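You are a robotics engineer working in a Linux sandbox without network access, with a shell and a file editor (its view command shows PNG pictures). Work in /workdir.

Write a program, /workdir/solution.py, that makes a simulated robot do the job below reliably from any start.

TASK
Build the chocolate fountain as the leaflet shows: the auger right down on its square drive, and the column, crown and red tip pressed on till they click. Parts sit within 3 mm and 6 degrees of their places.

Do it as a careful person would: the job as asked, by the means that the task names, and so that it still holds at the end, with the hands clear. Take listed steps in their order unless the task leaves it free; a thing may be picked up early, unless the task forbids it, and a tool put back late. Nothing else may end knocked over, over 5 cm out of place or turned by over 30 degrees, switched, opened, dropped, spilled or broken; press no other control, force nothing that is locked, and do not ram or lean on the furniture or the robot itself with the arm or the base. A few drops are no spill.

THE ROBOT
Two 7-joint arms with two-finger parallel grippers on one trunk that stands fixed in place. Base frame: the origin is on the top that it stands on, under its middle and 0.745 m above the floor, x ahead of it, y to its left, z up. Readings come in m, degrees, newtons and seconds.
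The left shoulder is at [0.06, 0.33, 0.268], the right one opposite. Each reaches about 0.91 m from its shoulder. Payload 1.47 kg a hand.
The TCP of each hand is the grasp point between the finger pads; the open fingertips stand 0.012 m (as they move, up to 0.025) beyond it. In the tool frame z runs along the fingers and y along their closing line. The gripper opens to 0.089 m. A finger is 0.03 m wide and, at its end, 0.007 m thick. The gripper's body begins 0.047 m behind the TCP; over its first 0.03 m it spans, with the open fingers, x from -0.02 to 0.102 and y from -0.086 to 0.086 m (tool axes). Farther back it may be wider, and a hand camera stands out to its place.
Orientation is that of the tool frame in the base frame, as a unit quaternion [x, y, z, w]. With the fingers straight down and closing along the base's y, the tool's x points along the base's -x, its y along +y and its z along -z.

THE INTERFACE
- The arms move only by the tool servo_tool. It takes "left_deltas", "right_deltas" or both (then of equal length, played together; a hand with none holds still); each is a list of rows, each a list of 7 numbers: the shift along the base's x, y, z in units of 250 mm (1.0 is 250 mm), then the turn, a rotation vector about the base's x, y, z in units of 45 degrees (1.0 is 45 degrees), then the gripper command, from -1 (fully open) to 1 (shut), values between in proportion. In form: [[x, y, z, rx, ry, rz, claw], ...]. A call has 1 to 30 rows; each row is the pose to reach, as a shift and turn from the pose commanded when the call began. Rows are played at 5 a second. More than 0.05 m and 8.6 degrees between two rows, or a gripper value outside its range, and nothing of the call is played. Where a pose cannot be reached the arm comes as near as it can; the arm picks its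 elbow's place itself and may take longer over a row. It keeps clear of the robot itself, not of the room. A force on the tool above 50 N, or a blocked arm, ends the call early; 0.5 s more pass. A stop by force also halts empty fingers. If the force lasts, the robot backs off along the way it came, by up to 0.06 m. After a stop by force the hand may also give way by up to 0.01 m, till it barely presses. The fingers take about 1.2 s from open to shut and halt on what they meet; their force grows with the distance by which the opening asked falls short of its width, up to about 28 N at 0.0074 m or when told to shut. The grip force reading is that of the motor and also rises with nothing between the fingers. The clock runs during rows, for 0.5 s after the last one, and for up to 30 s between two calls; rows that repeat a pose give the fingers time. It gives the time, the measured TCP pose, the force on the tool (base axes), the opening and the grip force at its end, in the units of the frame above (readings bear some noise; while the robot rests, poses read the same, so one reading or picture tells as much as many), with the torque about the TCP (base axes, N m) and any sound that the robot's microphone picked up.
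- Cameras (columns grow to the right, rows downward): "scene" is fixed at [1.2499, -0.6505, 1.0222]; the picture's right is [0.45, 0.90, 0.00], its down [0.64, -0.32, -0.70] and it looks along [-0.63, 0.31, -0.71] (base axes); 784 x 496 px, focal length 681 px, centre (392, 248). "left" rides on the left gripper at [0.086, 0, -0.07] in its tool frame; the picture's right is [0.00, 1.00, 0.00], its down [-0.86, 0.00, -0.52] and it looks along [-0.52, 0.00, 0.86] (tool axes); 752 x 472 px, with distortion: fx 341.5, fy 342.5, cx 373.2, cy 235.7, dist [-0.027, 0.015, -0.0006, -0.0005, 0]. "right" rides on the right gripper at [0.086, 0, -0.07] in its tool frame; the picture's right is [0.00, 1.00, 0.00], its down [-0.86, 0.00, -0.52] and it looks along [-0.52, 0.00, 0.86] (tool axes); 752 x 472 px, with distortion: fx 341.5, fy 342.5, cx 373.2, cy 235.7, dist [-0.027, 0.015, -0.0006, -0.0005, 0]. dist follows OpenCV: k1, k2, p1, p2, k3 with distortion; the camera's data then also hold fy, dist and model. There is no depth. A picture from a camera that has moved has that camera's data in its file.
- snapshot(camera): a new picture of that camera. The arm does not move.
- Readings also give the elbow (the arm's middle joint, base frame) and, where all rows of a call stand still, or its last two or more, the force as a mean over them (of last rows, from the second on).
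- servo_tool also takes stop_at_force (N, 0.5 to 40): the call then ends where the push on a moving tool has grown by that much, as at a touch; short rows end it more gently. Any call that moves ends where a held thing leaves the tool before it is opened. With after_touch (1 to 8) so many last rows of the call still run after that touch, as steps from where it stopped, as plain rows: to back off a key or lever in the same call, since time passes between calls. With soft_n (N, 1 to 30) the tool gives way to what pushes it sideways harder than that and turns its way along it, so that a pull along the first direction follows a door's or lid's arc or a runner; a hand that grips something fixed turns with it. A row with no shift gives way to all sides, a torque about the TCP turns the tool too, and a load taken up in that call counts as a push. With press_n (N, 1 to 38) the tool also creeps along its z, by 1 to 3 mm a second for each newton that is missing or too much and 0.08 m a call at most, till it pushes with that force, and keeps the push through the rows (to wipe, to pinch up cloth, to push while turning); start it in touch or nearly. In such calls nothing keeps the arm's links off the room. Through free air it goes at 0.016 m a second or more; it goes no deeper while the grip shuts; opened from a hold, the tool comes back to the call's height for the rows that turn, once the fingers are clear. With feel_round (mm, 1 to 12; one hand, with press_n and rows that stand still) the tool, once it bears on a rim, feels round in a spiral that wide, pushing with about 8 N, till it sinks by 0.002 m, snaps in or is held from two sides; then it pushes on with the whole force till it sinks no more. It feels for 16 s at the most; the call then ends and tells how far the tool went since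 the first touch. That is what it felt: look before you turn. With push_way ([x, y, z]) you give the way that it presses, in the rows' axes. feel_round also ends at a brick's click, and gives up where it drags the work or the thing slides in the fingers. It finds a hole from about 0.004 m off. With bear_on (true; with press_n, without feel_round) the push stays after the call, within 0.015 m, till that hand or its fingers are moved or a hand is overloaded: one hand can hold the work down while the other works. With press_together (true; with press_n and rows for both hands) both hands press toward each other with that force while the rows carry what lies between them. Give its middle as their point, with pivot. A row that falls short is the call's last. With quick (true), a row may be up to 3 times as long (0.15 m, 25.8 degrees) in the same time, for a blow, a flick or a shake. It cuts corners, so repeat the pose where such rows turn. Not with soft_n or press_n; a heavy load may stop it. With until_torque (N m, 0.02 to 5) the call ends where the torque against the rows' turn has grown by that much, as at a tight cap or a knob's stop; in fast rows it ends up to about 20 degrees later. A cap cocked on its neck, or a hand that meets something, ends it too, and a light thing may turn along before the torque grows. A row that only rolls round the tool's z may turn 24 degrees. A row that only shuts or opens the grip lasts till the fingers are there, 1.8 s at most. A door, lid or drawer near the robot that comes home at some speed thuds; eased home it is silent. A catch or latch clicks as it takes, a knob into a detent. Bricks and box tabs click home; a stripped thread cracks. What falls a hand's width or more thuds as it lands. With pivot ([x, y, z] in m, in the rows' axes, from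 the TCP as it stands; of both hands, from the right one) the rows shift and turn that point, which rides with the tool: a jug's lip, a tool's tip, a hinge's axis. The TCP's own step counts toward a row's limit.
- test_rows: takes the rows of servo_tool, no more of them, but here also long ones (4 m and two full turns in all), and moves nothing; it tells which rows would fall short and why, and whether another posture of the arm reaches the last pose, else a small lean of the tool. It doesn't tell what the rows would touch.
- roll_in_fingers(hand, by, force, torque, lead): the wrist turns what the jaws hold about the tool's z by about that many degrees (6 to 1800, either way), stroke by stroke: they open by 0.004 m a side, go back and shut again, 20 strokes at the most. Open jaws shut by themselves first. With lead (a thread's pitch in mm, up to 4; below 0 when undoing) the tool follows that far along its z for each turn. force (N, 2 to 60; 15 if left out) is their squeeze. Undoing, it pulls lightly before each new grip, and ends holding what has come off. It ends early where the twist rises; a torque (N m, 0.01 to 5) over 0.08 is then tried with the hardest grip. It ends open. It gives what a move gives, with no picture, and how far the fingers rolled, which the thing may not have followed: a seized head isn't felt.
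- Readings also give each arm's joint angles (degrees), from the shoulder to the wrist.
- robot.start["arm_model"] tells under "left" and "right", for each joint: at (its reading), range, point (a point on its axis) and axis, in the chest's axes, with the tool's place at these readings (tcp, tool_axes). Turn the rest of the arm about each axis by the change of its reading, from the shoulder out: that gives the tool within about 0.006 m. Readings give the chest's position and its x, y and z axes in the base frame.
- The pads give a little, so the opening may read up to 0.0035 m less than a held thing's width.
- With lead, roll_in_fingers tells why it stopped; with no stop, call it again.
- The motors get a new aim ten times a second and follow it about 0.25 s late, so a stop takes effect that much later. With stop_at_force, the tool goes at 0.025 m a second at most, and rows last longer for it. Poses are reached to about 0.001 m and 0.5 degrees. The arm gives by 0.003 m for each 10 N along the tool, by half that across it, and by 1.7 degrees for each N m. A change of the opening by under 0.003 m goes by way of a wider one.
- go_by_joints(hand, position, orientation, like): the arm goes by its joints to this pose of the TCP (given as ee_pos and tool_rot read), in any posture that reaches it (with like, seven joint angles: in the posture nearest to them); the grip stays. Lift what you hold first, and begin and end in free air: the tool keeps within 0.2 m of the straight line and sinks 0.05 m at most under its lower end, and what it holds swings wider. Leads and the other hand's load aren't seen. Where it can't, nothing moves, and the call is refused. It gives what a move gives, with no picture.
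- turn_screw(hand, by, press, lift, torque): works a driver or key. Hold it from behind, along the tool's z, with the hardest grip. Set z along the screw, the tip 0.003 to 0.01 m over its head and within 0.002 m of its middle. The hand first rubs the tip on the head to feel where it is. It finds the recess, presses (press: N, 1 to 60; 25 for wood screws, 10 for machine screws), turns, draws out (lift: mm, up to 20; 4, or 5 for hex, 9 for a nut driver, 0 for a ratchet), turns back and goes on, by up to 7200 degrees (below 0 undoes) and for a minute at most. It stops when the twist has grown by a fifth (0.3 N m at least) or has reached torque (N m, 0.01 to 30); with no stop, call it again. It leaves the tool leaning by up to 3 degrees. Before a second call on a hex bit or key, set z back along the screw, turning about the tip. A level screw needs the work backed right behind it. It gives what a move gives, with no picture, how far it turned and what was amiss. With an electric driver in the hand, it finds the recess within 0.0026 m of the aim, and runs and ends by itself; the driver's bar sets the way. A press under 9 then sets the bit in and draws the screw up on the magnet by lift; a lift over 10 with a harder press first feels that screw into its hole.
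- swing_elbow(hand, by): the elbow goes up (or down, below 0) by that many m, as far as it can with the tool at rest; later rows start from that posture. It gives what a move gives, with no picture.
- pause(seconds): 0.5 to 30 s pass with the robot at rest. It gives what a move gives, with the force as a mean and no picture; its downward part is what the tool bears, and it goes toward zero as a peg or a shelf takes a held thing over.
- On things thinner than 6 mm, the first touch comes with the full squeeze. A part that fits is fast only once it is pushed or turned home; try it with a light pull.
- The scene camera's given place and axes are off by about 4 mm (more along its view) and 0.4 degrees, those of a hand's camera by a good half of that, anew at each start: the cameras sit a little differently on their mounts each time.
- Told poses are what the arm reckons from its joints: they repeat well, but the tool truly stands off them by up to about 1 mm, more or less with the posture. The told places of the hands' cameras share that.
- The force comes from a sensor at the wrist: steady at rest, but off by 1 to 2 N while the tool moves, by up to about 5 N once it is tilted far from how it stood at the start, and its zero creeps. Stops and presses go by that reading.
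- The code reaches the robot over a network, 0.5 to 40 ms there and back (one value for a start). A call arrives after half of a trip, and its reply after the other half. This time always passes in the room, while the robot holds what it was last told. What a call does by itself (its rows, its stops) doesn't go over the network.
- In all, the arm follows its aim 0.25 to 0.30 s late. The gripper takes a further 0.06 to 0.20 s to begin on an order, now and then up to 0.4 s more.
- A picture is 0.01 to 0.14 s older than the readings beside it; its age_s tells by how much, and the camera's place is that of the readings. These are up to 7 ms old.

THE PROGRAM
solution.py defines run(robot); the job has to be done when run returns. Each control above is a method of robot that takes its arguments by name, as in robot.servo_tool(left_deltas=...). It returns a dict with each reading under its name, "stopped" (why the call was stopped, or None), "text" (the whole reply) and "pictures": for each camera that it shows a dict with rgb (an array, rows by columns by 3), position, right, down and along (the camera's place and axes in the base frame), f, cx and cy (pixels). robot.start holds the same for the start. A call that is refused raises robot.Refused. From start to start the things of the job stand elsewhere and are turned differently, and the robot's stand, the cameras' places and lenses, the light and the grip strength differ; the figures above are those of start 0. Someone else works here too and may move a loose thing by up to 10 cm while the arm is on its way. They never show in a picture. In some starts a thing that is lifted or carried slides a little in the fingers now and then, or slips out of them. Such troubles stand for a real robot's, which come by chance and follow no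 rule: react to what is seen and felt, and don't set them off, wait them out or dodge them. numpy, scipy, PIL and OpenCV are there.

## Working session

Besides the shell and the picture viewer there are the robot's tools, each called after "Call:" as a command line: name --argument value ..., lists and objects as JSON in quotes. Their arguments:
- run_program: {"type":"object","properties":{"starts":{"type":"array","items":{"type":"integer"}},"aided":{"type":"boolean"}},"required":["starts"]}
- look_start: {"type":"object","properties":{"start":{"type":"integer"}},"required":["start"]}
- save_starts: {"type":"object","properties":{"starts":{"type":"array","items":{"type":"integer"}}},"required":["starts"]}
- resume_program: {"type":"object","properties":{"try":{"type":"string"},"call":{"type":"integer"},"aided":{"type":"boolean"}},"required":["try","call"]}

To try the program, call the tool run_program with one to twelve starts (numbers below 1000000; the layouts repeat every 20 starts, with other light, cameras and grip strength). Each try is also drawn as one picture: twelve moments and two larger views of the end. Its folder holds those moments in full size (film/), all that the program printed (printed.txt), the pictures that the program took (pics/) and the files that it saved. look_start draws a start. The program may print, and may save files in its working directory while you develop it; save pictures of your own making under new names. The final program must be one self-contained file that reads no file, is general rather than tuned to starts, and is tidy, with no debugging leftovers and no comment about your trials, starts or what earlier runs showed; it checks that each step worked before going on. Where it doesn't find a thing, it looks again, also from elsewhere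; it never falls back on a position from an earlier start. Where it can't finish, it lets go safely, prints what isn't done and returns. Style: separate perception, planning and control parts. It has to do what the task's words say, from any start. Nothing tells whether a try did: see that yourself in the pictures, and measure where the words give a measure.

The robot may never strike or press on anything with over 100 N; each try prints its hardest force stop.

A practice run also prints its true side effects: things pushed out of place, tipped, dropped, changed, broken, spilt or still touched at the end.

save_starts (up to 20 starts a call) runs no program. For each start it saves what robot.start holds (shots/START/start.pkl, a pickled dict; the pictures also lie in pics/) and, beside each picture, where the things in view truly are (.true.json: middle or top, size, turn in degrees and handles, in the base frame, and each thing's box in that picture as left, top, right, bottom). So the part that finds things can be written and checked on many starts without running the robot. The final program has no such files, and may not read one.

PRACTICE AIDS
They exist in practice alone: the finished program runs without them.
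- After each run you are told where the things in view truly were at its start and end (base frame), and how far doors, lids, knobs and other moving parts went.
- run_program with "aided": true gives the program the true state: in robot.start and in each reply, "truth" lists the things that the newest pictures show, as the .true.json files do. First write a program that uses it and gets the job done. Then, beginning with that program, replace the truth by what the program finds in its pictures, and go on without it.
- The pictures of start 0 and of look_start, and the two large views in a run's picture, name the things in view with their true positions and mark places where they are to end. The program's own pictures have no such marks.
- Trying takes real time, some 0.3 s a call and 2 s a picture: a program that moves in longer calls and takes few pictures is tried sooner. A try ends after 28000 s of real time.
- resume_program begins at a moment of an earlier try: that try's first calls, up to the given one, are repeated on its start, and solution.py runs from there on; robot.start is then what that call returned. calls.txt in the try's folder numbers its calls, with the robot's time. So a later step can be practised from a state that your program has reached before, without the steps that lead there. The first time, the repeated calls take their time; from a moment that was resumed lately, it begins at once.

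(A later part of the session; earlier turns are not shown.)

Call:
run_program --starts '[2061,2064,2068,2073,2079,2102,2106,2115,2043,2050,2056,2089]'

```text
start 2061: the program ran to its end; ended at 306 s after 159 calls; force stops 0; side effects: none; picture: runs/020_start2061/film.png
truly, at the start (base frame, m): white auger middle [0.82, -0.085, 0.099], turned 0.0 degrees; brown spacer middle [0.311, -0.26, 0.019], turned -165.0 degrees; large fountain tier middle [0.48, -0.1, 0.023], turned 0.0 degrees; brown spacer middle [0.347, -0.172, 0.019], turned 64.0 degrees; medium fountain tier middle [0.702, -0.091, 0.023], turned 74.0 degrees; brown spacer middle [0.731, -0.375, 0.009], turned 118.0 degrees; small fountain tier middle [0.308, -0.018, 0.019], turned 173.0 degrees; fountain column middle [0.37, -0.38, 0.081], turned -67.0 degrees; copper crown middle [0.732, -0.213, 0.019], turned -22.0 degrees; red auger tip middle [0.605, -0.107, 0.02], turned 41.0 degrees; chocolate fountain leaflet middle [0.692, 0.104, 0.133], turned 1.0 degrees; chocolate fountain base middle [0.59, -0.255, 0.052], turned 0.0 degrees
truly, at the end (base frame, m): white auger middle [0.59, -0.255, 0.153], turned 86.0 degrees; brown spacer middle [0.59, -0.255, 0.093], turned -180.0 degrees; large fountain tier middle [0.59, -0.254, 0.115], turned -2.0 degrees; brown spacer middle [0.347, -0.172, 0.019], turned 64.0 degrees; medium fountain tier middle [0.702, -0.091, 0.023], turned 74.0 degrees; brown spacer middle [0.731, -0.375, 0.009], turned 118.0 degrees; small fountain tier middle [0.308, -0.018, 0.019], turned 173.0 degrees; fountain column middle [0.59, -0.255, 0.145], turned -66.0 degrees; copper crown middle [0.355, -0.1, 0.019], turned -96.0 degrees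; red auger tip middle [0.605, -0.107, 0.02], turned 41.0 degrees; chocolate fountain base middle [0.59, -0.255, 0.052], turned 0.0 degrees
Looking again: the large tier is not in the fingers.
Not finished: TEST OVER. Still to be put on: spacer, medium tier, spacer, small tier, crown, red tip.
t 305.8 wall 725 looks 30

start 2064: the program ran to its end; ended at 300 s after 152 calls; force stops 0; side effects: none; picture: runs/020_start2064/film.png
truly, at the start (base frame, m): white auger middle [0.72, -0.085, 0.099], turned 0.0 degrees; brown spacer middle [0.157, -0.1, 0.009], turned -157.0 degrees; large fountain tier middle [0.38, -0.1, 0.023], turned 0.0 degrees; brown spacer middle [0.175, -0.196, 0.018], turned 115.0 degrees; medium fountain tier middle [0.644, -0.086, 0.023], turned -1.0 degrees; brown spacer middle [0.768, -0.122, 0.019], turned 170.0 degrees; small fountain tier middle [0.32, -0.216, 0.023], turned 84.0 degrees; fountain column middle [0.216, -0.287, 0.091], turned -62.0 degrees; copper crown middle [0.631, -0.294, 0.019], turned 106.0 degrees; red auger tip middle [0.684, -0.163, 0.02], turned 33.0 degrees; chocolate fountain base middle [0.49, -0.255, 0.052], turned 0.0 degrees; chocolate fountain leaflet middle [0.47, 0.112, 0.133], turned 1.0 degrees; blue party board middle [0.49, -0.195, 0.028], turned 0.0 degrees
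truly, at the end (base frame, m): white auger middle [0.49, -0.255, 0.153], turned -1.0 degrees; brown spacer middle [0.157, -0.1, 0.009], turned -157.0 degrees; large fountain tier middle [0.49, -0.255, 0.115], turned 35.0 degrees; medium fountain tier middle [0.644, -0.086, 0.023], turned -1.0 degrees; brown spacer middle [0.768, -0.122, 0.019], turned 170.0 degrees; small fountain tier middle [0.32, -0.216, 0.023], turned 84.0 degrees; fountain column middle [0.49, -0.255, 0.145], turned -62.0 degrees; copper crown middle [0.631, -0.294, 0.019], turned 106.0 degrees; red auger tip middle [0.684, -0.163, 0.02], turned 33.0 degrees; chocolate fountain base middle [0.49, -0.255, 0.052], turned 0.0 degrees; chocolate fountain leaflet middle [0.47, 0.112, 0.133], turned 1.0 degrees; blue party board middle [0.49, -0.195, 0.028], turned 0.0 degrees
Looking again: the spacer is not where it was.
Looking again: the large tier is not in the fingers.
Not finished: TEST OVER. Still to be put on: spacer, medium tier, spacer, small tier, crown, red tip.
t 299.5 wall 671 looks 34

start 2068: the program ran to its end; ended at 208 s after 112 calls; force stops 0; side effects: none; picture: runs/020_start2068/film.png
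truly, at the start (base frame, m): white auger middle [0.72, -0.085, 0.099], turned 0.0 degrees; brown spacer middle [0.22, -0.234, 0.019], turned 33.0 degrees; large fountain tier middle [0.38, -0.1, 0.023], turned 0.0 degrees; brown spacer middle [0.324, -0.37, 0.014], turned -34.0 degrees; medium fountain tier middle [0.587, -0.065, 0.023], turned 175.0 degrees; brown spacer middle [0.766, -0.153, 0.019], turned -49.0 degrees; small fountain tier middle [0.18, -0.024, 0.019], turned -23.0 degrees; fountain column middle [0.205, -0.31, 0.091], turned 165.0 degrees; copper crown middle [0.648, -0.346, 0.019], turned 121.0 degrees; red auger tip middle [0.671, -0.145, 0.02], turned -119.0 degrees; chocolate fountain leaflet middle [0.576, 0.107, 0.133], turned 2.0 degrees; chocolate fountain base middle [0.49, -0.255, 0.052], turned 0.0 degrees; blue party board middle [0.49, -0.195, 0.028], turned 0.0 degrees
truly, at the end (base frame, m): white auger middle [0.49, -0.255, 0.153], turned -1.0 degrees; large fountain tier middle [0.49, -0.255, 0.115], turned 45.0 degrees; brown spacer middle [0.324, -0.37, 0.014], turned -34.0 degrees; medium fountain tier middle [0.587, -0.065, 0.023], turned 175.0 degrees; brown spacer middle [0.766, -0.153, 0.019], turned -49.0 degrees; small fountain tier middle [0.18, -0.024, 0.019], turned -23.0 degrees; fountain column middle [0.49, -0.255, 0.145], turned 166.0 degrees; copper crown middle [0.648, -0.346, 0.019], turned 121.0 degrees; red auger tip middle [0.671, -0.145, 0.02], turned -119.0 degrees; chocolate fountain base middle [0.49, -0.255, 0.052], turned 0.0 degrees; blue party board middle [0.49, -0.195, 0.028], turned 0.0 degrees
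Looking again: the large tier is not in the fingers.
Not finished: TEST OVER. Still to be put on: spacer, medium tier, spacer, small tier, crown, red tip.
t 208.2 wall 505 looks 24

start 2073: the program ran to its end; ended at 324 s after 175 calls; force stops 0; side effects: none; picture: runs/020_start2073/film.png
truly, at the start (base frame, m): white auger middle [0.82, -0.085, 0.099], turned 0.0 degrees; brown spacer middle [0.587, -0.075, 0.019], turned -35.0 degrees; large fountain tier middle [0.48, -0.1, 0.023], turned 0.0 degrees; brown spacer middle [0.329, -0.15, 0.019], turned 21.0 degrees; medium fountain tier middle [0.707, -0.075, 0.023], turned -3.0 degrees; brown spacer middle [0.838, -0.153, 0.019], turned 176.0 degrees; small fountain tier middle [0.244, -0.092, 0.017], turned -103.0 degrees; fountain column middle [0.418, -0.3, 0.091], turned -98.0 degrees; copper crown middle [0.775, -0.292, 0.019], turned -55.0 degrees; red auger tip middle [0.732, -0.195, 0.02], turned -41.0 degrees; chocolate fountain base middle [0.59, -0.255, 0.052], turned 0.0 degrees; chocolate fountain leaflet middle [0.625, 0.146, 0.133], turned 13.0 degrees; blue party board middle [0.59, -0.195, 0.028], turned 0.0 degrees
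truly, at the end (base frame, m): white auger middle [0.59, -0.255, 0.153], turned 92.0 degrees; brown spacer middle [0.587, -0.075, 0.019], turned -35.0 degrees; large fountain tier middle [0.59, -0.255, 0.115], turned -17.0 degrees; brown spacer middle [0.59, -0.254, 0.093], turned 22.0 degrees; medium fountain tier middle [0.707, -0.075, 0.023], turned -3.0 degrees; brown spacer middle [0.405, -0.201, 0.019], turned 56.0 degrees; small fountain tier middle [0.244, -0.092, 0.017], turned -102.0 degrees; fountain column middle [0.59, -0.255, 0.145], turned -98.0 degrees; copper crown middle [0.775, -0.292, 0.019], turned -55.0 degrees; red auger tip middle [0.732, -0.195, 0.02], turned -41.0 degrees; chocolate fountain base middle [0.59, -0.255, 0.052], turned 0.0 degrees
Looking again: the large tier is not in the fingers.
Not finished: TEST OVER. Still to be put on: spacer, medium tier, spacer, small tier, crown, red tip.
t 323.9 wall 712 looks 30

start 2079: the program ran to its end; ended at 291 s after 149 calls; force stops 0; side effects: none; picture: runs/020_start2079/film.png
truly, at the start (base frame, m): white auger middle [0.82, -0.085, 0.099], turned 0.0 degrees; brown spacer middle [0.335, -0.157, 0.019], turned 88.0 degrees; large fountain tier middle [0.48, -0.1, 0.023], turned 0.0 degrees; brown spacer middle [0.308, -0.285, 0.019], turned 25.0 degrees; medium fountain tier middle [0.718, -0.081, 0.023], turned -82.0 degrees; brown spacer middle [0.756, -0.219, 0.019], turned -85.0 degrees; small fountain tier middle [0.253, -0.048, 0.018], turned -52.0 degrees; fountain column middle [0.415, -0.278, 0.091], turned -135.0 degrees; copper crown middle [0.764, -0.361, 0.016], turned -18.0 degrees; red auger tip middle [0.71, -0.174, 0.02], turned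 20.0 degrees; chocolate fountain leaflet middle [0.617, 0.146, 0.133], turned 11.0 degrees; chocolate fountain base middle [0.59, -0.255, 0.052], turned 0.0 degrees; blue party board middle [0.59, -0.195, 0.028], turned 0.0 degrees
truly, at the end (base frame, m): white auger middle [0.59, -0.255, 0.153], turned 87.0 degrees; brown spacer middle [0.335, -0.157, 0.019], turned 88.0 degrees; large fountain tier middle [0.59, -0.256, 0.115], turned -15.0 degrees; brown spacer middle [0.59, -0.256, 0.093], turned -4.0 degrees; medium fountain tier middle [0.718, -0.081, 0.023], turned -82.0 degrees; brown spacer middle [0.606, -0.098, 0.019], turned 5.0 degrees; small fountain tier middle [0.253, -0.048, 0.018], turned -52.0 degrees; fountain column middle [0.59, -0.255, 0.145], turned -135.0 degrees; copper crown middle [0.764, -0.361, 0.016], turned -18.0 degrees; red auger tip middle [0.71, -0.174, 0.02], turned 20.0 degrees; chocolate fountain base middle [0.59, -0.255, 0.052], turned 0.0 degrees
Looking again: the large tier is not in the fingers.
Not finished: TEST OVER. Still to be put on: spacer, medium tier, spacer, small tier, crown, red tip.
t 290.9 wall 649 looks 30

start 2102: the program ran to its end; ended at 380 s after 199 calls; force stops 0; side effects: none; picture: runs/020_start2102/film.png
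truly, at the start (base frame, m): white auger middle [0.82, -0.085, 0.099], turned 0.0 degrees; brown spacer middle [0.356, -0.374, 0.009], turned -144.0 degrees; large fountain tier middle [0.48, -0.1, 0.023], turned 0.0 degrees; brown spacer middle [0.338, -0.194, 0.019], turned -169.0 degrees; medium fountain tier middle [0.68, -0.095, 0.023], turned 0.0 degrees; brown spacer middle [0.878, -0.187, 0.019], turned 9.0 degrees; small fountain tier middle [0.294, -0.083, 0.023], turned 70.0 degrees; fountain column middle [0.459, -0.366, 0.081], turned 64.0 degrees; copper crown middle [0.75, -0.355, 0.018], turned 50.0 degrees; red auger tip middle [0.718, -0.211, 0.02], turned -108.0 degrees; chocolate fountain leaflet middle [0.639, 0.08, 0.133], turned 1.0 degrees; chocolate fountain base middle [0.59, -0.255, 0.052], turned 0.0 degrees; blue party board middle [0.59, -0.195, 0.028], turned 0.0 degrees
truly, at the end (base frame, m): white auger middle [0.59, -0.255, 0.153], turned 93.0 degrees; large fountain tier middle [0.591, -0.255, 0.115], turned -17.0 degrees; brown spacer middle [0.59, -0.255, 0.137], turned -139.0 degrees; medium fountain tier middle [0.59, -0.255, 0.159], turned -29.0 degrees; brown spacer middle [0.429, -0.225, 0.019], turned -51.0 degrees; small fountain tier middle [0.294, -0.083, 0.023], turned 70.0 degrees; fountain column middle [0.59, -0.255, 0.145], turned 78.0 degrees; copper crown middle [0.75, -0.355, 0.018], turned 50.0 degrees; red auger tip middle [0.578, -0.074, 0.02], turned -107.0 degrees; chocolate fountain base middle [0.59, -0.255, 0.052], turned 0.0 degrees
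Looking again: the medium tier is not in the fingers.
Not finished: TEST OVER. Still to be put on: spacer, small tier, crown, red tip.
t 380.4 wall 929 looks 41

start 2106: the program ran to its end; ended at 345 s after 196 calls; force stops 0; side effects: none; picture: runs/020_start2106/film.png
truly, at the start (base frame, m): white auger middle [0.72, -0.085, 0.099], turned 0.0 degrees; brown spacer middle [0.205, -0.003, 0.009], turned 105.0 degrees; large fountain tier middle [0.38, -0.1, 0.023], turned 0.0 degrees; brown spacer middle [0.169, -0.274, 0.016], turned 19.0 degrees; medium fountain tier middle [0.815, -0.107, 0.02], turned -155.0 degrees; brown spacer middle [0.762, -0.23, 0.019], turned -116.0 degrees; small fountain tier middle [0.211, -0.111, 0.023], turned 147.0 degrees; fountain column middle [0.307, -0.259, 0.091], turned -176.0 degrees; copper crown middle [0.688, -0.327, 0.019], turned 57.0 degrees; red auger tip middle [0.609, -0.154, 0.02], turned 119.0 degrees; chocolate fountain leaflet middle [0.531, 0.116, 0.133], turned 1.0 degrees; chocolate fountain base middle [0.49, -0.255, 0.052], turned 0.0 degrees; blue party board middle [0.49, -0.195, 0.028], turned 0.0 degrees
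truly, at the end (base frame, m): white auger middle [0.49, -0.255, 0.153], turned -1.0 degrees; large fountain tier middle [0.49, -0.255, 0.115], turned 45.0 degrees; medium fountain tier middle [0.491, -0.255, 0.159], turned -150.0 degrees; brown spacer middle [0.762, -0.23, 0.019], turned -116.0 degrees; small fountain tier middle [0.211, -0.111, 0.023], turned 147.0 degrees; fountain column middle [0.49, -0.255, 0.145], turned -177.0 degrees; copper crown middle [0.688, -0.327, 0.019], turned 57.0 degrees; red auger tip middle [0.609, -0.154, 0.02], turned 119.0 degrees; chocolate fountain base middle [0.49, -0.255, 0.052], turned 0.0 degrees; blue party board middle [0.49, -0.195, 0.028], turned 0.0 degrees
Looking again: the medium tier is not in the fingers.
Looking again: the medium tier is not in the fingers.
Not finished: TEST OVER. Still to be put on: spacer, small tier, crown, red tip.
t 344.5 wall 785 looks 42

start 2115: the program ran to its end; ended at 308 s after 163 calls; force stops 0; side effects: none; picture: runs/020_start2115/film.png
truly, at the start (base frame, m): white auger middle [0.77, -0.085, 0.099], turned 0.0 degrees; brown spacer middle [0.216, -0.262, 0.015], turned -4.0 degrees; large fountain tier middle [0.43, -0.1, 0.023], turned 0.0 degrees; brown spacer middle [0.397, -0.328, 0.019], turned 73.0 degrees; medium fountain tier middle [0.666, -0.08, 0.023], turned -133.0 degrees; brown spacer middle [0.823, -0.099, 0.019], turned -115.0 degrees; small fountain tier middle [0.226, -0.127, 0.022], turned -141.0 degrees; fountain column middle [0.296, -0.218, 0.091], turned -81.0 degrees; copper crown middle [0.692, -0.257, 0.019], turned 45.0 degrees; red auger tip middle [0.556, -0.106, 0.02], turned -154.0 degrees; chocolate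 fountain base middle [0.54, -0.255, 0.052], turned 0.0 degrees; blue party board middle [0.54, -0.195, 0.028], turned 0.0 degrees; chocolate fountain leaflet middle [0.532, 0.105, 0.133], turned 2.0 degrees
truly, at the end (base frame, m): white auger middle [0.54, -0.255, 0.153], turned 1.0 degrees; brown spacer middle [0.54, -0.255, 0.093], turned 43.0 degrees; large fountain tier middle [0.54, -0.255, 0.115], turned 41.0 degrees; brown spacer middle [0.54, -0.255, 0.137], turned 59.0 degrees; medium fountain tier middle [0.541, -0.255, 0.159], turned -151.0 degrees; brown spacer middle [0.823, -0.099, 0.019], turned -115.0 degrees; small fountain tier middle [0.226, -0.127, 0.022], turned -141.0 degrees; fountain column middle [0.54, -0.255, 0.145], turned -81.0 degrees; copper crown middle [0.692, -0.257, 0.019], turned 45.0 degrees; red auger tip middle [0.556, -0.106, 0.02], turned -154.0 degrees; chocolate fountain base middle [0.54, -0.255, 0.052], turned 0.0 degrees
Looking again: the medium tier is not in the fingers.
Not finished: TEST OVER. Still to be put on: spacer, small tier, crown, red tip.
t 308.0 wall 715 looks 35

start 2043: the program ran to its end; ended at 204 s after 102 calls; force stops 0; side effects: none; picture: runs/020_start2043/film.png
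truly, at the start (base frame, m): white auger middle [0.77, -0.085, 0.099], turned 0.0 degrees; brown spacer middle [0.221, -0.225, 0.016], turned 76.0 degrees; large fountain tier middle [0.43, -0.1, 0.023], turned 0.0 degrees; brown spacer middle [0.33, -0.273, 0.019], turned -80.0 degrees; medium fountain tier middle [0.674, -0.083, 0.023], turned 118.0 degrees; brown spacer middle [0.836, -0.265, 0.019], turned 125.0 degrees; small fountain tier middle [0.302, -0.124, 0.023], turned 173.0 degrees; fountain column middle [0.407, -0.338, 0.091], turned 71.0 degrees; copper crown middle [0.684, -0.254, 0.019], turned -14.0 degrees; red auger tip middle [0.695, -0.177, 0.02], turned -86.0 degrees; chocolate fountain leaflet middle [0.576, 0.123, 0.133], turned -2.0 degrees; chocolate fountain base middle [0.54, -0.255, 0.052], turned 0.0 degrees; blue party board middle [0.54, -0.195, 0.028], turned 0.0 degrees
truly, at the end (base frame, m): white auger middle [0.54, -0.255, 0.153], turned -9.0 degrees; brown spacer middle [0.541, -0.255, 0.093], turned 143.0 degrees; large fountain tier middle [0.43, -0.1, 0.023], turned 0.0 degrees; brown spacer middle [0.39, -0.269, 0.019], turned -84.0 degrees; medium fountain tier middle [0.674, -0.083, 0.023], turned 118.0 degrees; brown spacer middle [0.836, -0.265, 0.019], turned 125.0 degrees; small fountain tier middle [0.302, -0.124, 0.023], turned 173.0 degrees; fountain column middle [0.54, -0.255, 0.145], turned 71.0 degrees; copper crown middle [0.684, -0.254, 0.019], turned -14.0 degrees; red auger tip middle [0.695, -0.177, 0.02], turned -86.0 degrees; chocolate fountain base middle [0.54, -0.255, 0.052], turned 0.0 degrees
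Looking again: the spacer is not in the fingers.
Not finished: TEST OVER. Still to be put on: large tier, spacer, medium tier, spacer, small tier, crown, red tip.
t 203.8 wall 471 looks 23

start 2050: the program ran to its end; ended at 229 s after 115 calls; force stops 0; side effects: none; picture: runs/020_start2050/film.png
truly, at the start (base frame, m): white auger middle [0.72, -0.085, 0.099], turned 0.0 degrees; brown spacer middle [0.162, -0.241, 0.014], turned 72.0 degrees; large fountain tier middle [0.38, -0.1, 0.023], turned 0.0 degrees; brown spacer middle [0.154, -0.057, 0.009], turned 113.0 degrees; medium fountain tier middle [0.58, -0.095, 0.023], turned 0.0 degrees; brown spacer middle [0.778, -0.136, 0.019], turned 113.0 degrees; small fountain tier middle [0.256, -0.14, 0.023], turned 86.0 degrees; fountain column middle [0.225, -0.274, 0.091], turned 135.0 degrees; copper crown middle [0.645, -0.263, 0.019], turned 112.0 degrees; red auger tip middle [0.674, -0.168, 0.02], turned 65.0 degrees; chocolate fountain leaflet middle [0.509, 0.146, 0.133], turned -9.0 degrees; chocolate fountain base middle [0.49, -0.255, 0.052], turned 0.0 degrees; blue party board middle [0.49, -0.195, 0.028], turned 0.0 degrees
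truly, at the end (base frame, m): white auger middle [0.49, -0.255, 0.153], turned 1.0 degrees; brown spacer middle [0.162, -0.241, 0.014], turned 72.0 degrees; large fountain tier middle [0.38, -0.1, 0.023], turned 0.0 degrees; brown spacer middle [0.23, -0.1, 0.025], turned 129.0 degrees; medium fountain tier middle [0.58, -0.095, 0.023], turned 0.0 degrees; brown spacer middle [0.49, -0.255, 0.093], turned 96.0 degrees; small fountain tier middle [0.256, -0.14, 0.023], turned 86.0 degrees; fountain column middle [0.49, -0.255, 0.145], turned 136.0 degrees; copper crown middle [0.645, -0.263, 0.019], turned 112.0 degrees; red auger tip middle [0.674, -0.168, 0.02], turned 65.0 degrees; chocolate fountain base middle [0.49, -0.255, 0.052], turned 0.0 degrees; chocolate fountain leaflet middle [0.509, 0.146, 0.133], turned -9.0 degrees; blue party board middle [0.49, -0.195, 0.028], turned 0.0 degrees
Looking again: the spacer is not in the fingers.
Not finished: TEST OVER. Still to be put on: large tier, spacer, medium tier, spacer, small tier, crown, red tip.
t 228.9 wall 585 looks 23

start 2056: the program ran to its end; ended at 205 s after 99 calls; force stops 0; side effects: none; picture: runs/020_start2056/film.png
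truly, at the start (base frame, m): white auger middle [0.72, -0.085, 0.099], turned 0.0 degrees; brown spacer middle [0.34, -0.235, 0.019], turned 0.0 degrees; large fountain tier middle [0.38, -0.1, 0.023], turned 0.0 degrees; brown spacer middle [0.487, -0.036, 0.018], turned 92.0 degrees; medium fountain tier middle [0.591, -0.082, 0.023], turned -152.0 degrees; brown spacer middle [0.71, -0.16, 0.019], turned 21.0 degrees; small fountain tier middle [0.197, -0.124, 0.023], turned 155.0 degrees; fountain column middle [0.24, -0.316, 0.091], turned -21.0 degrees; copper crown middle [0.67, -0.27, 0.019], turned 68.0 degrees; red auger tip middle [0.65, -0.197, 0.02], turned 55.0 degrees; chocolate fountain base middle [0.49, -0.255, 0.052], turned 0.0 degrees; blue party board middle [0.49, -0.195, 0.028], turned 0.0 degrees; chocolate fountain leaflet middle [0.529, 0.117, 0.133], turned -1.0 degrees
truly, at the end (base frame, m): white auger middle [0.49, -0.255, 0.153], turned 0.0 degrees; brown spacer middle [0.49, -0.255, 0.093], turned -12.0 degrees; large fountain tier middle [0.38, -0.1, 0.023], turned 0.0 degrees; brown spacer middle [0.503, -0.116, 0.019], turned 64.0 degrees; medium fountain tier middle [0.591, -0.082, 0.023], turned -152.0 degrees; brown spacer middle [0.71, -0.16, 0.019], turned 21.0 degrees; small fountain tier middle [0.197, -0.124, 0.023], turned 155.0 degrees; fountain column middle [0.49, -0.255, 0.145], turned -21.0 degrees; copper crown middle [0.67, -0.27, 0.019], turned 68.0 degrees; red auger tip middle [0.65, -0.197, 0.02], turned 55.0 degrees; chocolate fountain base middle [0.49, -0.255, 0.052], turned 0.0 degrees; blue party board middle [0.49, -0.195, 0.028], turned 0.0 degrees
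Looking again: the spacer is not in the fingers.
Not finished: TEST OVER. Still to be put on: large tier, spacer, medium tier, spacer, small tier, crown, red tip.
t 205.4 wall 518 looks 23

start 2089: the program ran to its end; ended at 377 s after 203 calls; force stops 0; side effects: none; picture: runs/020_start2089/film.png
truly, at the start (base frame, m): white auger middle [0.82, -0.085, 0.099], turned 0.0 degrees; brown spacer middle [0.294, -0.165, 0.019], turned -81.0 degrees; large fountain tier middle [0.48, -0.1, 0.023], turned 0.0 degrees; brown spacer middle [0.452, -0.318, 0.019], turned -65.0 degrees; medium fountain tier middle [0.68, -0.095, 0.023], turned 0.0 degrees; brown spacer middle [0.862, -0.21, 0.019], turned 28.0 degrees; small fountain tier middle [0.313, -0.025, 0.02], turned -111.0 degrees; fountain column middle [0.388, -0.332, 0.091], turned -40.0 degrees; copper crown middle [0.774, -0.278, 0.019], turned -18.0 degrees; red auger tip middle [0.706, -0.209, 0.02], turned -75.0 degrees; chocolate fountain base middle [0.59, -0.255, 0.052], turned 0.0 degrees; blue party board middle [0.59, -0.195, 0.028], turned 0.0 degrees; chocolate fountain leaflet middle [0.705, 0.12, 0.133], turned -5.0 degrees
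truly, at the end (base frame, m): white auger middle [0.59, -0.255, 0.153], turned 90.0 degrees; brown spacer middle [0.59, -0.255, 0.137], turned 142.0 degrees; large fountain tier middle [0.59, -0.255, 0.115], turned 0.0 degrees; brown spacer middle [0.452, -0.318, 0.019], turned -65.0 degrees; medium fountain tier middle [0.68, -0.095, 0.023], turned 0.0 degrees; brown spacer middle [0.59, -0.255, 0.093], turned -83.0 degrees; small fountain tier middle [0.313, -0.025, 0.02], turned -111.0 degrees; fountain column middle [0.59, -0.255, 0.145], turned -39.0 degrees; copper crown middle [0.774, -0.278, 0.019], turned -18.0 degrees; red auger tip middle [0.356, -0.224, 0.02], turned 174.0 degrees; chocolate fountain base middle [0.59, -0.255, 0.052], turned 0.0 degrees
Looking again: the spacer is not in the fingers.
Not finished: TEST OVER. Still to be put on: medium tier, spacer, small tier, crown, red tip.
t 377.3 wall 877 looks 37
```

```bash
cd /workdir; ls; cat build.sh; wc -l src/*.py; diff -rq src src_v6
```

```text
__pycache__
build.sh
data
dev
pics
runs
shots
solution.py
src
src_v1
src_v2
src_v3
src_v4
src_v5
src_v6
start0
tmp
#!/bin/bash
cd /workdir; cat src/*.py > solution.py
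if [ "$1" != final ]; then cat dev/hooks.py >> solution.py; fi
python3 -m py_compile solution.py && (python3 -m pyflakes solution.py 2>/dev/null | head); wc -l solution.py
   234 src/a_head.py
   269 src/b_perception.py
   611 src/b_perception2.py
   487 src/c_planning.py
   467 src/d_control.py
  2068 total
```

```bash
cd /workdir; cat src/a_head.py
```

```text
"""Builds the chocolate fountain with the right arm and its hand camera.

Every part is a solid of revolution of known section. Perception fits these sections to the edges in the
pictures, planning picks grips and ways that clear everything, and control moves the arm and feels each
part home. Lengths are in metres (sections in mm) and angles in degrees.
"""
from collections import Counter
from contextlib import suppress
from dataclasses import dataclass, field, replace
from functools import cached_property, lru_cache
from typing import NamedTuple

import cv2
import numpy as np
from scipy.ndimage import binary_fill_holes
from scipy.spatial.distance import cdist
from scipy.spatial.transform import Rotation

MM = 0.001
UP = np.array([0.0, 0.0, 1.0])


# ======================================================================================================
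# Geometry and the things of the job
# ======================================================================================================

def unit(v):
    return v / np.maximum(np.linalg.norm(v, axis=-1, keepdims=True), 1e-12)


def length(v):
    return float(np.linalg.norm(v))


def level(heading):
    """The level unit vector with this heading (or with each of many)."""
    return np.stack([np.cos(np.radians(heading)), np.sin(np.radians(heading)), 0.0 * heading], -1)


def heading_of(v):
    return np.degrees(np.arctan2(v[..., 1], v[..., 0]))


def angle_between(a, b):
    return float(np.degrees(np.arccos(np.clip(a @ b, -1, 1))))


def turn(rotation_vector):
    return Rotation.from_rotvec(rotation_vector).as_matrix()


def turn_onto(a, b):
    """The least rotation that takes direction a to direction b."""
    axis = np.cross(a, b)
    if length(axis) < 1e-9:
        axis = across(a)[0]
    return turn(unit(axis) * np.radians(angle_between(a, b)))


def across(axis):
    """Two unit vectors square to the axis (or to each of many axes) and to each other."""
    other = np.where(np.abs(axis[..., :1]) < 0.8, [1.0, 0.0, 0.0], [0.0, 1.0, 0.0])
    second = unit(np.cross(axis, other))
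    return np.cross(second, axis), second


FINGERS_DOWN = np.diag([-1.0, 1.0, -1.0])


def attitude(heading, pitch, roll=0.0):
    """Tool axes: the camera looks along the heading, and the fingers lean that way by the pitch."""
    return Rotation.from_euler('ZYX', [heading, -pitch, roll], degrees=True).as_matrix() @ FINGERS_DOWN


def attitude_angles(axes):
    return Rotation.from_matrix(axes @ FINGERS_DOWN).as_euler('ZYX', degrees=True) * [1, -1, 1]


@dataclass(frozen=True)
class Pose:
    """A place and axes (as columns) of the tool."""
    at: np.ndarray
    axes: np.ndarray

    def shifted(self, by):
        return Pose(self.at + by, self.axes)

    def turned(self, rotation, about):
        return Pose(about + rotation @ (self.at - about), rotation @ self.axes)

    def outward(self, points):
        return self.at + points @ self.axes.T

    def inward(self, points):
        return (points - self.at) @ self.axes


class Shape:
    """A solid of revolution.

    section: (radius, height) corners, up the outside and in over the top.
    creases: the corners that show as edges even within the outline; top: the corners that always show from above.
    proof: the least support by the pictures at which such a thing is taken to be there.
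    """

    def __init__(self, name, colour, section, creases, top, proof=0.4):
        self.name, self.colour, self.proof = name, colour, proof
        self.section = np.array(section, float) * MM
        self.creases = creases
        self.top = self.section[list(top)]
        self.radius, self.height = self.section.max(0)
        self.sides = np.roll(self.section, -1, 0) - self.section
        self.normals = unit(self.sides)[:, ::-1] * [1, -1]
        self.foot_radius = self.section[self.section[:, 1] < 2 * MM, 0].max()
        self.topples_at = np.degrees(np.arctan2(self.foot_radius, self.height / 2))


def tier(name, rim, bend, creases=(2, 4, 5, 6)):
    section = [(15.4, 0), (rim - 1.5, 0), (rim, 0.8), bend, (21, 13.8), (21, 26), (15.4, 26)]
    return Shape(name, 'steel', section, creases, top=(2, 5, 6))


BASE = Shape('base', 'steel', [(0, 0), (72, 0), (72, 50), (91, 80), (91.1, 83), (85.1, 83), (59, 53.7), (0, 53.7)],
             creases=(4, 5, 6), top=(4, 5))
COLUMN = Shape('column', 'steel', [(13.2, 0), (15, 0), (15, 160.3), (13.9, 162), (13.4, 162)], creases=(0, 1, 4), top=(2, 4))
AUGER = Shape('auger', 'white', [(0, 0), (9.7, 0), (9.7, 13.8), (6, 13.8), (6, 168), (4, 168), (4, 177), (3.1, 178),
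                                 (0, 178)], creases=(1, 4, 7), top=(7,), proof=0.27)
FLIGHT_RADIUS, FLIGHT_PITCH, FLIGHT_HEIGHTS = 11.5 * MM, 24.4 * MM, (18 * MM, 140 * MM)
SPACER = Shape('spacer', 'brown', [(16.6, 0), (21, 0), (21, 18), (16.3, 18), (15.5, 17), (15.5, 1)],
               creases=(0, 1, 2, 3), top=(2, 3))
LARGE_TIER = tier('large tier', 60, (44, 8.6))
MEDIUM_TIER = tier('medium tier', 48, (38, 9))
SMALL_TIER = tier('small tier', 36, (31, 10), creases=(2, 3, 4, 5, 6))
CROWN = Shape('crown', 'copper', [(15.3, 0), (20, 0), (20, 9), (28, 15.2), (28, 18), (12.6, 10.5), (12.6, 8), (15.3, 8)],
              creases=(1, 3, 4, 5), top=(4, 5))
TIP = Shape('red tip', 'red', [(4.3, 0), (9, 0), (9, 14), (6, 18.8), (0, 20), (0, 10), (4.3, 10)],
            creases=(1, 3), top=(1, 2, 3))
CUP = Shape('cup', 'steel', [(13, 0), (17, 0), (17, 45), (13, 45)], creases=(1, 2, 3), top=(2, 3), proof=0.3)
PEG = Shape('peg', 'steel', [(0, 0), (11.6, 0), (11.6, 22.6), (9.2, 25), (0, 25)], creases=(1, 3), top=(1, 2, 3))


@dataclass(frozen=True, eq=False)
class Thing:
    """A shape somewhere: the middle of its foot, its axis, and how well the pictures bear that out."""
    shape: Shape
    foot: np.ndarray
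    axis: np.ndarray = field(default_factory=UP.copy)
    support: float = 0.0

    def point(self, height):
        return self.foot + height * self.axis

    @property
    def middle(self):
        return self.point(self.shape.height / 2)

    @property
    def tilt(self):
        return angle_between(self.axis, UP)

    def upturned(self):
        return replace(self, foot=self.point(self.shape.height), axis=-self.axis)

    def shifted(self, by):
        return replace(self, foot=self.foot + by)

    def turned(self, rotation, about):
        return replace(self, foot=about + rotation @ (self.foot - about), axis=rotation @ self.axis)

    def inward(self, pose):
        return replace(self, foot=pose.inward(self.foot), axis=self.axis @ pose.axes)

    def outward(self, pose):
        return replace(self, foot=pose.outward(self.foot), axis=pose.axes @ self.axis)


def along_outline(corners, spacing):
    """Points round a closed outline."""
    corners = np.array(corners, float)
    return np.vstack([np.linspace(a, b, int(length(b - a) / spacing) + 1, endpoint=False)
                      for a, b in zip(corners, np.roll(corners, -1, 0))])


def skin_points(thing, spacing=12 * MM, round_about=16):
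    """Points on a thing's outside."""
    angles, (r, z) = np.linspace(0, 2 * np.pi, round_about, endpoint=False), along_outline(thing.shape.section, spacing).T
    local = np.dstack([np.outer(np.cos(angles), r), np.outer(np.sin(angles), r), np.tile(z, (round_about, 1))])
    return thing.foot + local.reshape(-1, 3) @ np.array([*across(thing.axis), thing.axis])


FAR = 0.10


@lru_cache(maxsize=None)
def distance_table(shape):
    """Distances from the shape (below 0 within) by radius and height, in half millimetres. The auger's flight counts."""
    section = np.array([(0, 0), (11.5, 0), (11.5, 147), (6, 147), (6, 178), (0, 178)]) * MM if shape is AUGER \
        else shape.section
    solid = np.zeros(np.int32((section.max(0) + [FAR, 2 * FAR]) * 2000), np.uint8)
    cv2.fillPoly(solid, [np.int32(np.round((section + [0, FAR]) * 2000))[:, ::-1]], 1)
    return (cv2.distanceTransform(1 - solid, cv2.DIST_L2, 5) - cv2.distanceTransform(solid, cv2.DIST_L2, 5)) / 2000


def distance_from(things, points):
    """From each point to the nearest of the things, up to FAR."""
    nearest, box = np.full(points.shape[:-1], FAR), (points.reshape(-1, 3).min(0), points.reshape(-1, 3).max(0))
    for thing in things:
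        if length(thing.middle - thing.middle.clip(*box)) < np.hypot(thing.shape.radius, thing.shape.height / 2) + FAR:
            table, local = distance_table(thing.shape), points - thing.foot
            z = local @ thing.axis
            r = np.sqrt(np.maximum(np.einsum('...i,...i', local, local) - z ** 2, 0))
            nearest = np.minimum(nearest, table[np.minimum(r * 2000 + 0.5, table.shape[0] - 1).astype(int),
                                                np.clip((z + FAR) * 2000 + 0.5, 0, table.shape[1] - 1).astype(int)])
    return nearest


OPEN = 0.0887
CAMERA = np.array([0.086, 0.0, -0.07])


def fingertip(opening):
    """How far the fingertips stand beyond the TCP at this opening."""
    return np.sqrt(0.055 ** 2 - (opening / 2 - 0.0089) ** 2) - 0.030


def finger_links(opening):
    """Each finger's pad and linkage, as the corners of convex bodies in the tool's frame."""
    inner, end = opening / 2, fingertip(opening)
    pad = [(inner, end), (inner + 0.007, end), (inner + 0.016, end - 0.045), (inner, end - 0.045)]
    linkage = [(inner + 0.004, end - 0.035), (inner + 0.019, end - 0.040), (inner + 0.034, end - 0.064),
               (0.055, -0.085), (0.005, -0.085), (0.005, -0.062)]
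    return [np.array([(x, side * y, z) for y, z in outline for x in (-half, half)])
            for outline, half in ((pad, 0.015), (linkage, 0.018)) for side in (-1, 1)]
```

```bash
cd /workdir; cat src/b_perception.py
```

```text
# ======================================================================================================
# Perception
# ======================================================================================================

class Mount:
    """How the hand camera truly sits against its told place: a shift and a turn in the camera's axes."""

    def __init__(self):
        self.error = np.zeros(6)


class View:
    """A picture of the hand camera, rid of distortion, with the tool's pose and opening at the time."""

    def __init__(self, picture, tool, opening, mount):
        self.tool, self.opening, self.mount = tool, opening, mount
        self.focal = np.array([picture['f'], picture.get('fy', picture['f'])])
        self.centre = np.array([picture['cx'], picture['cy']])
        self.told_at = np.array(picture['position'], float)
        self.told_axes = Rotation.from_matrix(np.array([picture[k] for k in ('right', 'down', 'along')]).T).as_matrix()
        self.size = np.array(picture['rgb'].shape[1::-1])
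        lens = np.array([[self.focal[0], 0, self.centre[0]], [0, self.focal[1], self.centre[1]], [0, 0, 1]])
        maps = cv2.initUndistortRectifyMap(lens, np.array(picture.get('dist', np.zeros(5)), float), None, lens,
                                           tuple(map(int, self.size)), cv2.CV_32FC1)
        self.rgb = cv2.remap(np.float32(picture['rgb']), *maps, cv2.INTER_CUBIC, borderMode=cv2.BORDER_REPLICATE)
        self.rgb = cv2.GaussianBlur(self.rgb.clip(0, 255), (0, 0), 0.6)
        self.tone = 30 * (self.rgb + 4) ** 0.6 / 3.5
        self.grains = {}
        self.place()
        self.fingers = np.zeros(self.rgb.shape[:2], np.uint8)
        for corners in finger_links(opening):
            hull = cv2.convexHull(np.int32(self.project(tool.outward(corners)).clip(-3000, 3000)))
            cv2.fillConvexPoly(self.fingers, hull, 1)
        self.fingers = cv2.dilate(self.fingers, np.ones((7, 7))) > 0

    def place(self):
        """Sets the camera's place and axes from what is known of its mount."""
        self.at = self.told_at + self.told_axes @ self.mount.error[:3]
        self.axes = self.told_axes @ turn(self.mount.error[3:])

    def project(self, points):
        local = (points - self.at) @ self.axes
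        return local[..., :2] / np.maximum(local[..., 2:], 0.005) * self.focal + self.centre

    def index(self, pixels):
        whole = np.clip(pixels + 0.5, 0, self.size - 1).astype(np.int32)
        return whole[..., 1], whole[..., 0]

    def shows(self, points, pixels):
        """Which points lie within the picture and not behind a finger."""
        within = ((pixels > 4) & (pixels < self.size - 5)).all(-1)
        local = self.tool.inward(points)
        before_or_between = (local[..., 0] > 18 * MM) | (np.abs(local[..., 1]) < self.opening / 2 + 1.5 * MM)
        return within & (before_or_between | ~self.fingers[self.index(pixels)])

    def agreement(self, pixels, normals, blur):
        """Near 1 where an edge with this normal passes the pixel, near -1 where one crosses it, else 0."""
        if blur not in self.grains:
            dx, dy = (cv2.Scharr(self.tone, cv2.CV_32F, *order) / 32 for order in ((1, 0), (0, 1)))
            xx, yy, xy = (cv2.GaussianBlur((a * b).sum(2), (0, 0), blur) for a, b in ((dx, dx), (dy, dy), (dx, dy)))
            self.grains[blur] = np.dstack([xx - yy, 2 * xy]) / (xx + yy + 6.0 ** 2)[..., None]
        grain = self.grains[blur][self.index(pixels)]
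        x, y = normals[..., 0], normals[..., 1]
        return grain[..., 0] * (x * x - y * y) + grain[..., 1] * 2 * x * y

    def nearest_edges(self, pixels, normals, reach):
        """Along each normal: how far off the most likely edge lies (pixels), and its strength."""
        steps = np.arange(-reach - 1, reach + 1.01, 0.5)
        tangents = normals[:, ::-1] * [1, -1]
        line = pixels[:, None] + normals[:, None] * steps[:, None]
        colours = sum(cv2.remap(self.rgb, np.float32(line + side * tangents[:, None]), None, cv2.INTER_CUBIC,
                                borderMode=cv2.BORDER_REPLICATE) for side in (-1.2, 0, 1.2)) / 3
        gain = 5 * (colours.mean((1, 2))[:, None] + 4) ** -0.4
        slope, steps = gain * np.linalg.norm(colours[:, 2:] - colours[:, :-2], axis=2), steps[2:-2]
        before, here, after = slope[:, :-2], slope[:, 1:-1], slope[:, 2:]
        merit = (here >= before) * (here >= after) * np.sqrt(here) * np.exp(-0.5 * (steps / (0.7 * reach)) ** 2)
        best = np.arange(len(pixels)), merit.argmax(1)
        fine = (before[best] - after[best]) / (before[best] - 2 * here[best] + after[best] - 1e-6)
        return steps[best[1]] + 0.25 * fine.clip(-1, 1), here[best] * (merit[best] > 0)


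def hidden_by(thing, points, eye):
    """Which points the thing hides from the eye."""
    start, ray = points - thing.foot, unit(eye - points)
    z0, dz = start @ thing.axis, ray @ thing.axis
    start, ray = start - z0[:, None] * thing.axis, ray - dz[:, None] * thing.axis
    rr, rs, ss, z0, dz = (v[:, None] for v in ((ray * ray).sum(1), (ray * start).sum(1), (start * start).sum(1), z0, dz))
    corner, side, (nr, nz) = thing.shape.section, thing.shape.sides, thing.shape.normals.T
    gap = nr * corner[:, 0] + nz * (corner[:, 1] - z0)
    a, b, c = nr ** 2 * rr - (nz * dz) ** 2, nr ** 2 * rs + gap * nz * dz, nr ** 2 * ss - gap ** 2
    root = np.sqrt(np.maximum(b * b - a * c, 0))
    way = np.stack([-b - root, -b + root]) / np.where(np.abs(a) < 1e-14, 1e-14, a)
    r = np.sqrt(np.maximum(rr * way ** 2 + 2 * rs * way + ss, 0)) - corner[:, 0]
    z = z0 + dz * way - corner[:, 1]
    along = (r * side[:, 0] + z * side[:, 1]) / (side ** 2).sum(1)
    hit = (np.abs(r * nr + z * nz) < 1e-6) & (along >= 0) & (along <= 1) & (way > 0.8 * MM)
    return hit.any((0, 2))


class Contour(NamedTuple):
    """Points on a thing's visible creases and outline, their pixels and the normals there, and their weights.

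    flight marks the points on the auger's flight, which seem to climb along its axis as it turns.
    """
    points: np.ndarray
    pixels: np.ndarray
    normals: np.ndarray
    weights: np.ndarray
    flight: np.ndarray


def outline(shape, distance, height, spacing):
    """Points and tangents on the creases and the outline of a shape, for an eye this far along x and this high."""
    points, tangents = [], []
    for k, (r, z) in enumerate(shape.section):
        angle = np.linspace(0, 2 * np.pi, int(np.clip(2 * np.pi * r / spacing, 14, 100)), endpoint=False)
        facing = np.c_[distance * np.cos(angle) - r, np.full(len(angle), height - z)] @ shape.normals[[k - 1, k]].T
        convex = shape.sides[k] @ shape.normals[k - 1] < 0
        angle = angle[(facing.max(1) > 0) if k in shape.creases else (facing.prod(1) < 0) & convex & (r > 0)]
        points.append(np.c_[r * np.cos(angle), r * np.sin(angle), np.full(len(angle), z)])
        tangents.append(np.c_[-np.sin(angle), np.cos(angle), 0 * angle])
    for (r0, z0), (r1, z1) in zip(shape.section[:-1], shape.section[1:]):
        cosine = (r0 + (r1 - r0) * (height - z0) / (z1 - z0)) / distance if z1 - z0 > 2.9 * MM else 1
        if abs(cosine) < 0.9:
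            count = int(np.clip(np.hypot(r1 - r0, z1 - z0) / spacing, 2, 40))
            share = (np.arange(count)[:, None] + 1) / (count + 1)
            for sine in np.sqrt(1 - cosine ** 2) * np.array([-1, 1]):
                low, high = (np.array([(r + 1e-5) * cosine, (r + 1e-5) * sine, z]) for r, z in ((r0, z0), (r1, z1)))
                points.append(low + share * (high - low))
                tangents.append(np.tile(unit(high - low), (count, 1)))
    return np.vstack(points), np.vstack(tangents)


def normals_in(view, points, tangents):
    return unit(view.project(points + 1e-4 * tangents) - view.project(points))[..., ::-1] * [1, -1]


def flight_edge(auger, axes, view, spacing):
    """Points and tangents on the flight's edge beside the shaft, with the auger turned as it best fits the picture."""
    heights = np.arange(*FLIGHT_HEIGHTS, spacing / 3)
    angles = 2 * np.pi * (heights / FLIGHT_PITCH + np.arange(24)[:, None] / 24)
    x, y = FLIGHT_RADIUS * np.cos(angles), FLIGHT_RADIUS * np.sin(angles)
    points, tangents = np.dstack([x, y, heights + 0 * x]), unit(np.dstack([-y, x, FLIGHT_PITCH / (2 * np.pi) + 0 * x]))
    placed = auger.foot + points @ axes
    beside = (np.abs(y) > 6.5 * MM) & view.shows(placed, view.project(placed))
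    best = (view.agreement(view.project(placed), normals_in(view, placed, tangents @ axes), 1.0) * beside).sum(1).argmax()
    return points[best, beside[best]], tangents[best, beside[best]]


def contour(thing, view, others=()):
    """The thing's contour in the view. Points that crowd together in the picture share their weight."""
    toward = view.at - thing.foot
    height, spacing = toward @ thing.axis, 4 * length(view.at - thing.middle) / view.focal[0]
    first = unit(toward - height * thing.axis + 1e-9 * across(thing.axis)[0])
    axes = np.array([first, np.cross(thing.axis, first), thing.axis])
    parts = [outline(thing.shape, max(toward @ first, 1e-6), height, spacing)]
    if thing.shape is AUGER:
        parts.append(flight_edge(thing, axes, view, spacing))
    points, tangents = (np.vstack(arrays) @ axes for arrays in zip(*parts))
    points, flight = thing.foot + points, np.arange(len(points)) >= len(parts[0][0])
    seen = view.shows(points, view.project(points))
    if thing.shape is BASE:
        seen &= points[:, 2] > thing.foot[2] + 52 * MM
    sight = unit(thing.middle - view.at)
    for other in (thing, *others):
        reach = sum(np.hypot(t.shape.radius, t.shape.height / 2) for t in (thing, other))
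        if seen.any() and length(np.cross(other.middle - view.at, sight)) < reach:
            seen[seen] = ~hidden_by(other, points[seen], view.at)
    pixels = view.project(points[seen])
    weights = 1 / np.exp(-cdist(pixels, pixels, 'sqeuclidean') / 7).sum(1)
    return Contour(points[seen], pixels, normals_in(view, points[seen], tangents[seen]), weights, flight[seen])


def evidence(thing, view, others=()):
    """How much of the thing's contour lies on edges, and how much of it there is, by the points' weights."""
    seen = contour(thing, view, others)
    return seen.weights @ view.agreement(seen.pixels, seen.normals, 0.7), seen.weights.sum()


def support(thing, views, others=()):
    """How well the pictures bear the thing out, from about 0 to 1; too little of it in view counts as 0."""
    on_edges, whole = np.transpose([evidence(thing, view, others) for view in views])
    share = np.minimum(1, 50 / (whole + 1e-6))
    return share @ on_edges / (share @ whole + 5)


CHANCE = 0.25


def closeness(thing, view, others):
    """A sharper measure than support: counts the contour's points that lie right on an edge against the others."""
    _, pixels, normals, weights, _ = contour(thing, view, others)
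    if not len(pixels):
        return 0.0
    miss, _ = view.nearest_edges(pixels, normals, 2)
    return weights @ (view.agreement(pixels, normals, 0.7).clip(0) * np.exp(-0.5 * (miss / 0.7) ** 2) - CHANCE)


def edge_terms(thing, view, others, reach):
    """Misses of the thing's contour in one view, their weights, and how they change with thing and camera.

    What a turn of the auger's flight would explain is taken out of them.
    """
    points, pixels, normals, weights, flight = contour(thing, view, others)
    if len(points) < 6:
        return np.zeros(0), np.zeros(0), np.zeros((0, 5)), np.zeros((0, 6))
    miss, strength = view.nearest_edges(pixels, normals, reach)
    local = (points - view.at) @ view.axes
    pull = normals * view.focal / local[:, 2:]
    pull = np.c_[pull, -(pull * local[:, :2]).sum(1) / local[:, 2]]
    world = pull @ view.axes.T
    by_thing = np.c_[world, np.cross(points - thing.middle, world) @ np.transpose(across(thing.axis))]
    by_camera = -np.c_[pull, np.cross(local, pull)]
    weight = strength ** 2 / (strength ** 2 + 6.0 ** 2) * weights * min(1, 50 / weights.sum()) / 0.6 ** 2
    by_turn = world @ thing.axis * flight
    share = by_turn * weight / (by_turn ** 2 @ weight + 1e-9)
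    miss, by_thing, by_camera = (values - np.multiply.outer(by_turn, share @ values) for values in (miss, by_thing, by_camera))
    return miss, weight, by_thing, by_camera


@dataclass(frozen=True)
class Belief:
    """Where a thing is thought to be: the spread of its middle along three axes, and of its tilt."""
    thing: Thing
    spread: tuple = (10 * MM, 10 * MM, 1.5 * MM)
    tilt: float = 3.0
    axes: np.ndarray = field(default_factory=lambda: np.eye(3))

    def terms(self, thing):
        stiffness = np.zeros((5, 5))
        stiffness[:3, :3] = self.axes @ np.diag(1 / np.square(self.spread)) @ self.axes.T
        stiffness[3:, 3:] = np.eye(2) / np.radians(self.tilt) ** 2
        off = np.r_[self.thing.middle - thing.middle, across(thing.axis) @ np.cross(thing.axis, self.thing.axis)]
        return stiffness, stiffness @ off


def fit(beliefs, views, others=(), reaches=(5, 3, 2, 1.5, 1.5), start=None, mount=None, as_one=False):
    """Moves the things till their contours lie on edges, or only shifts them as one. A mount is put right as well."""
    things = list(start or [belief.thing for belief in beliefs])
    count = 5 * len(things)
    free = np.vstack([np.eye(5, 3)] * len(things) + [np.zeros((6, 3))]) if as_one else np.eye(count + 6)
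    mount_stiffness = np.diag(1 / np.square([3 * MM] * 3 + [np.radians(0.3)] * 3))
    for reach in reaches:
        blocks = [(i, *edge_terms(thing, view, [*things[:i], *things[i + 1:], *others], reach))
                  for i, thing in enumerate(things) for view in views]
        miss, weight = (np.concatenate([block[k] for block in blocks]) for k in (1, 2))
        slopes = np.vstack([np.c_[np.zeros((len(a), 5 * i)), a, np.zeros((len(a), count - 5 * i - 5)), b * bool(mount)]
                            for i, _, _, a, b in blocks])
        stiffness, pull = np.zeros((count + 6, count + 6)), np.zeros(count + 6)
        for i, (belief, thing) in enumerate(zip(beliefs, things)):
            stiffness[5 * i:5 * i + 5, 5 * i:5 * i + 5], pull[5 * i:5 * i + 5] = belief.terms(thing)
        stiffness[count:, count:] = mount_stiffness
        if mount:
            pull[count:] = -mount_stiffness @ mount.error
        step = np.zeros(count + 6)
        for scale in reach * np.array([0.6, 0.4, 0.25, 0.25]):
            weighted = slopes.T * (weight / (1 + ((miss - slopes @ step) / scale) ** 2))
            step = free @ np.linalg.solve(free.T @ (weighted @ slopes + stiffness) @ free, free.T @ (weighted @ miss + pull))
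        for i, (thing, change) in enumerate(zip(things, step[:count].reshape(-1, 5))):
            axis = turn(change[3:] @ across(thing.axis)) @ thing.axis
            things[i] = Thing(thing.shape, thing.middle + change[:3] - axis * thing.shape.height / 2, axis)
        if mount:
            mount.error = mount.error + step[count:]
            for view in views:
                view.place()
    return [replace(thing, support=support(thing, views, [*things[:i], *things[i + 1:], *others]))
            for i, thing in enumerate(things)]
```

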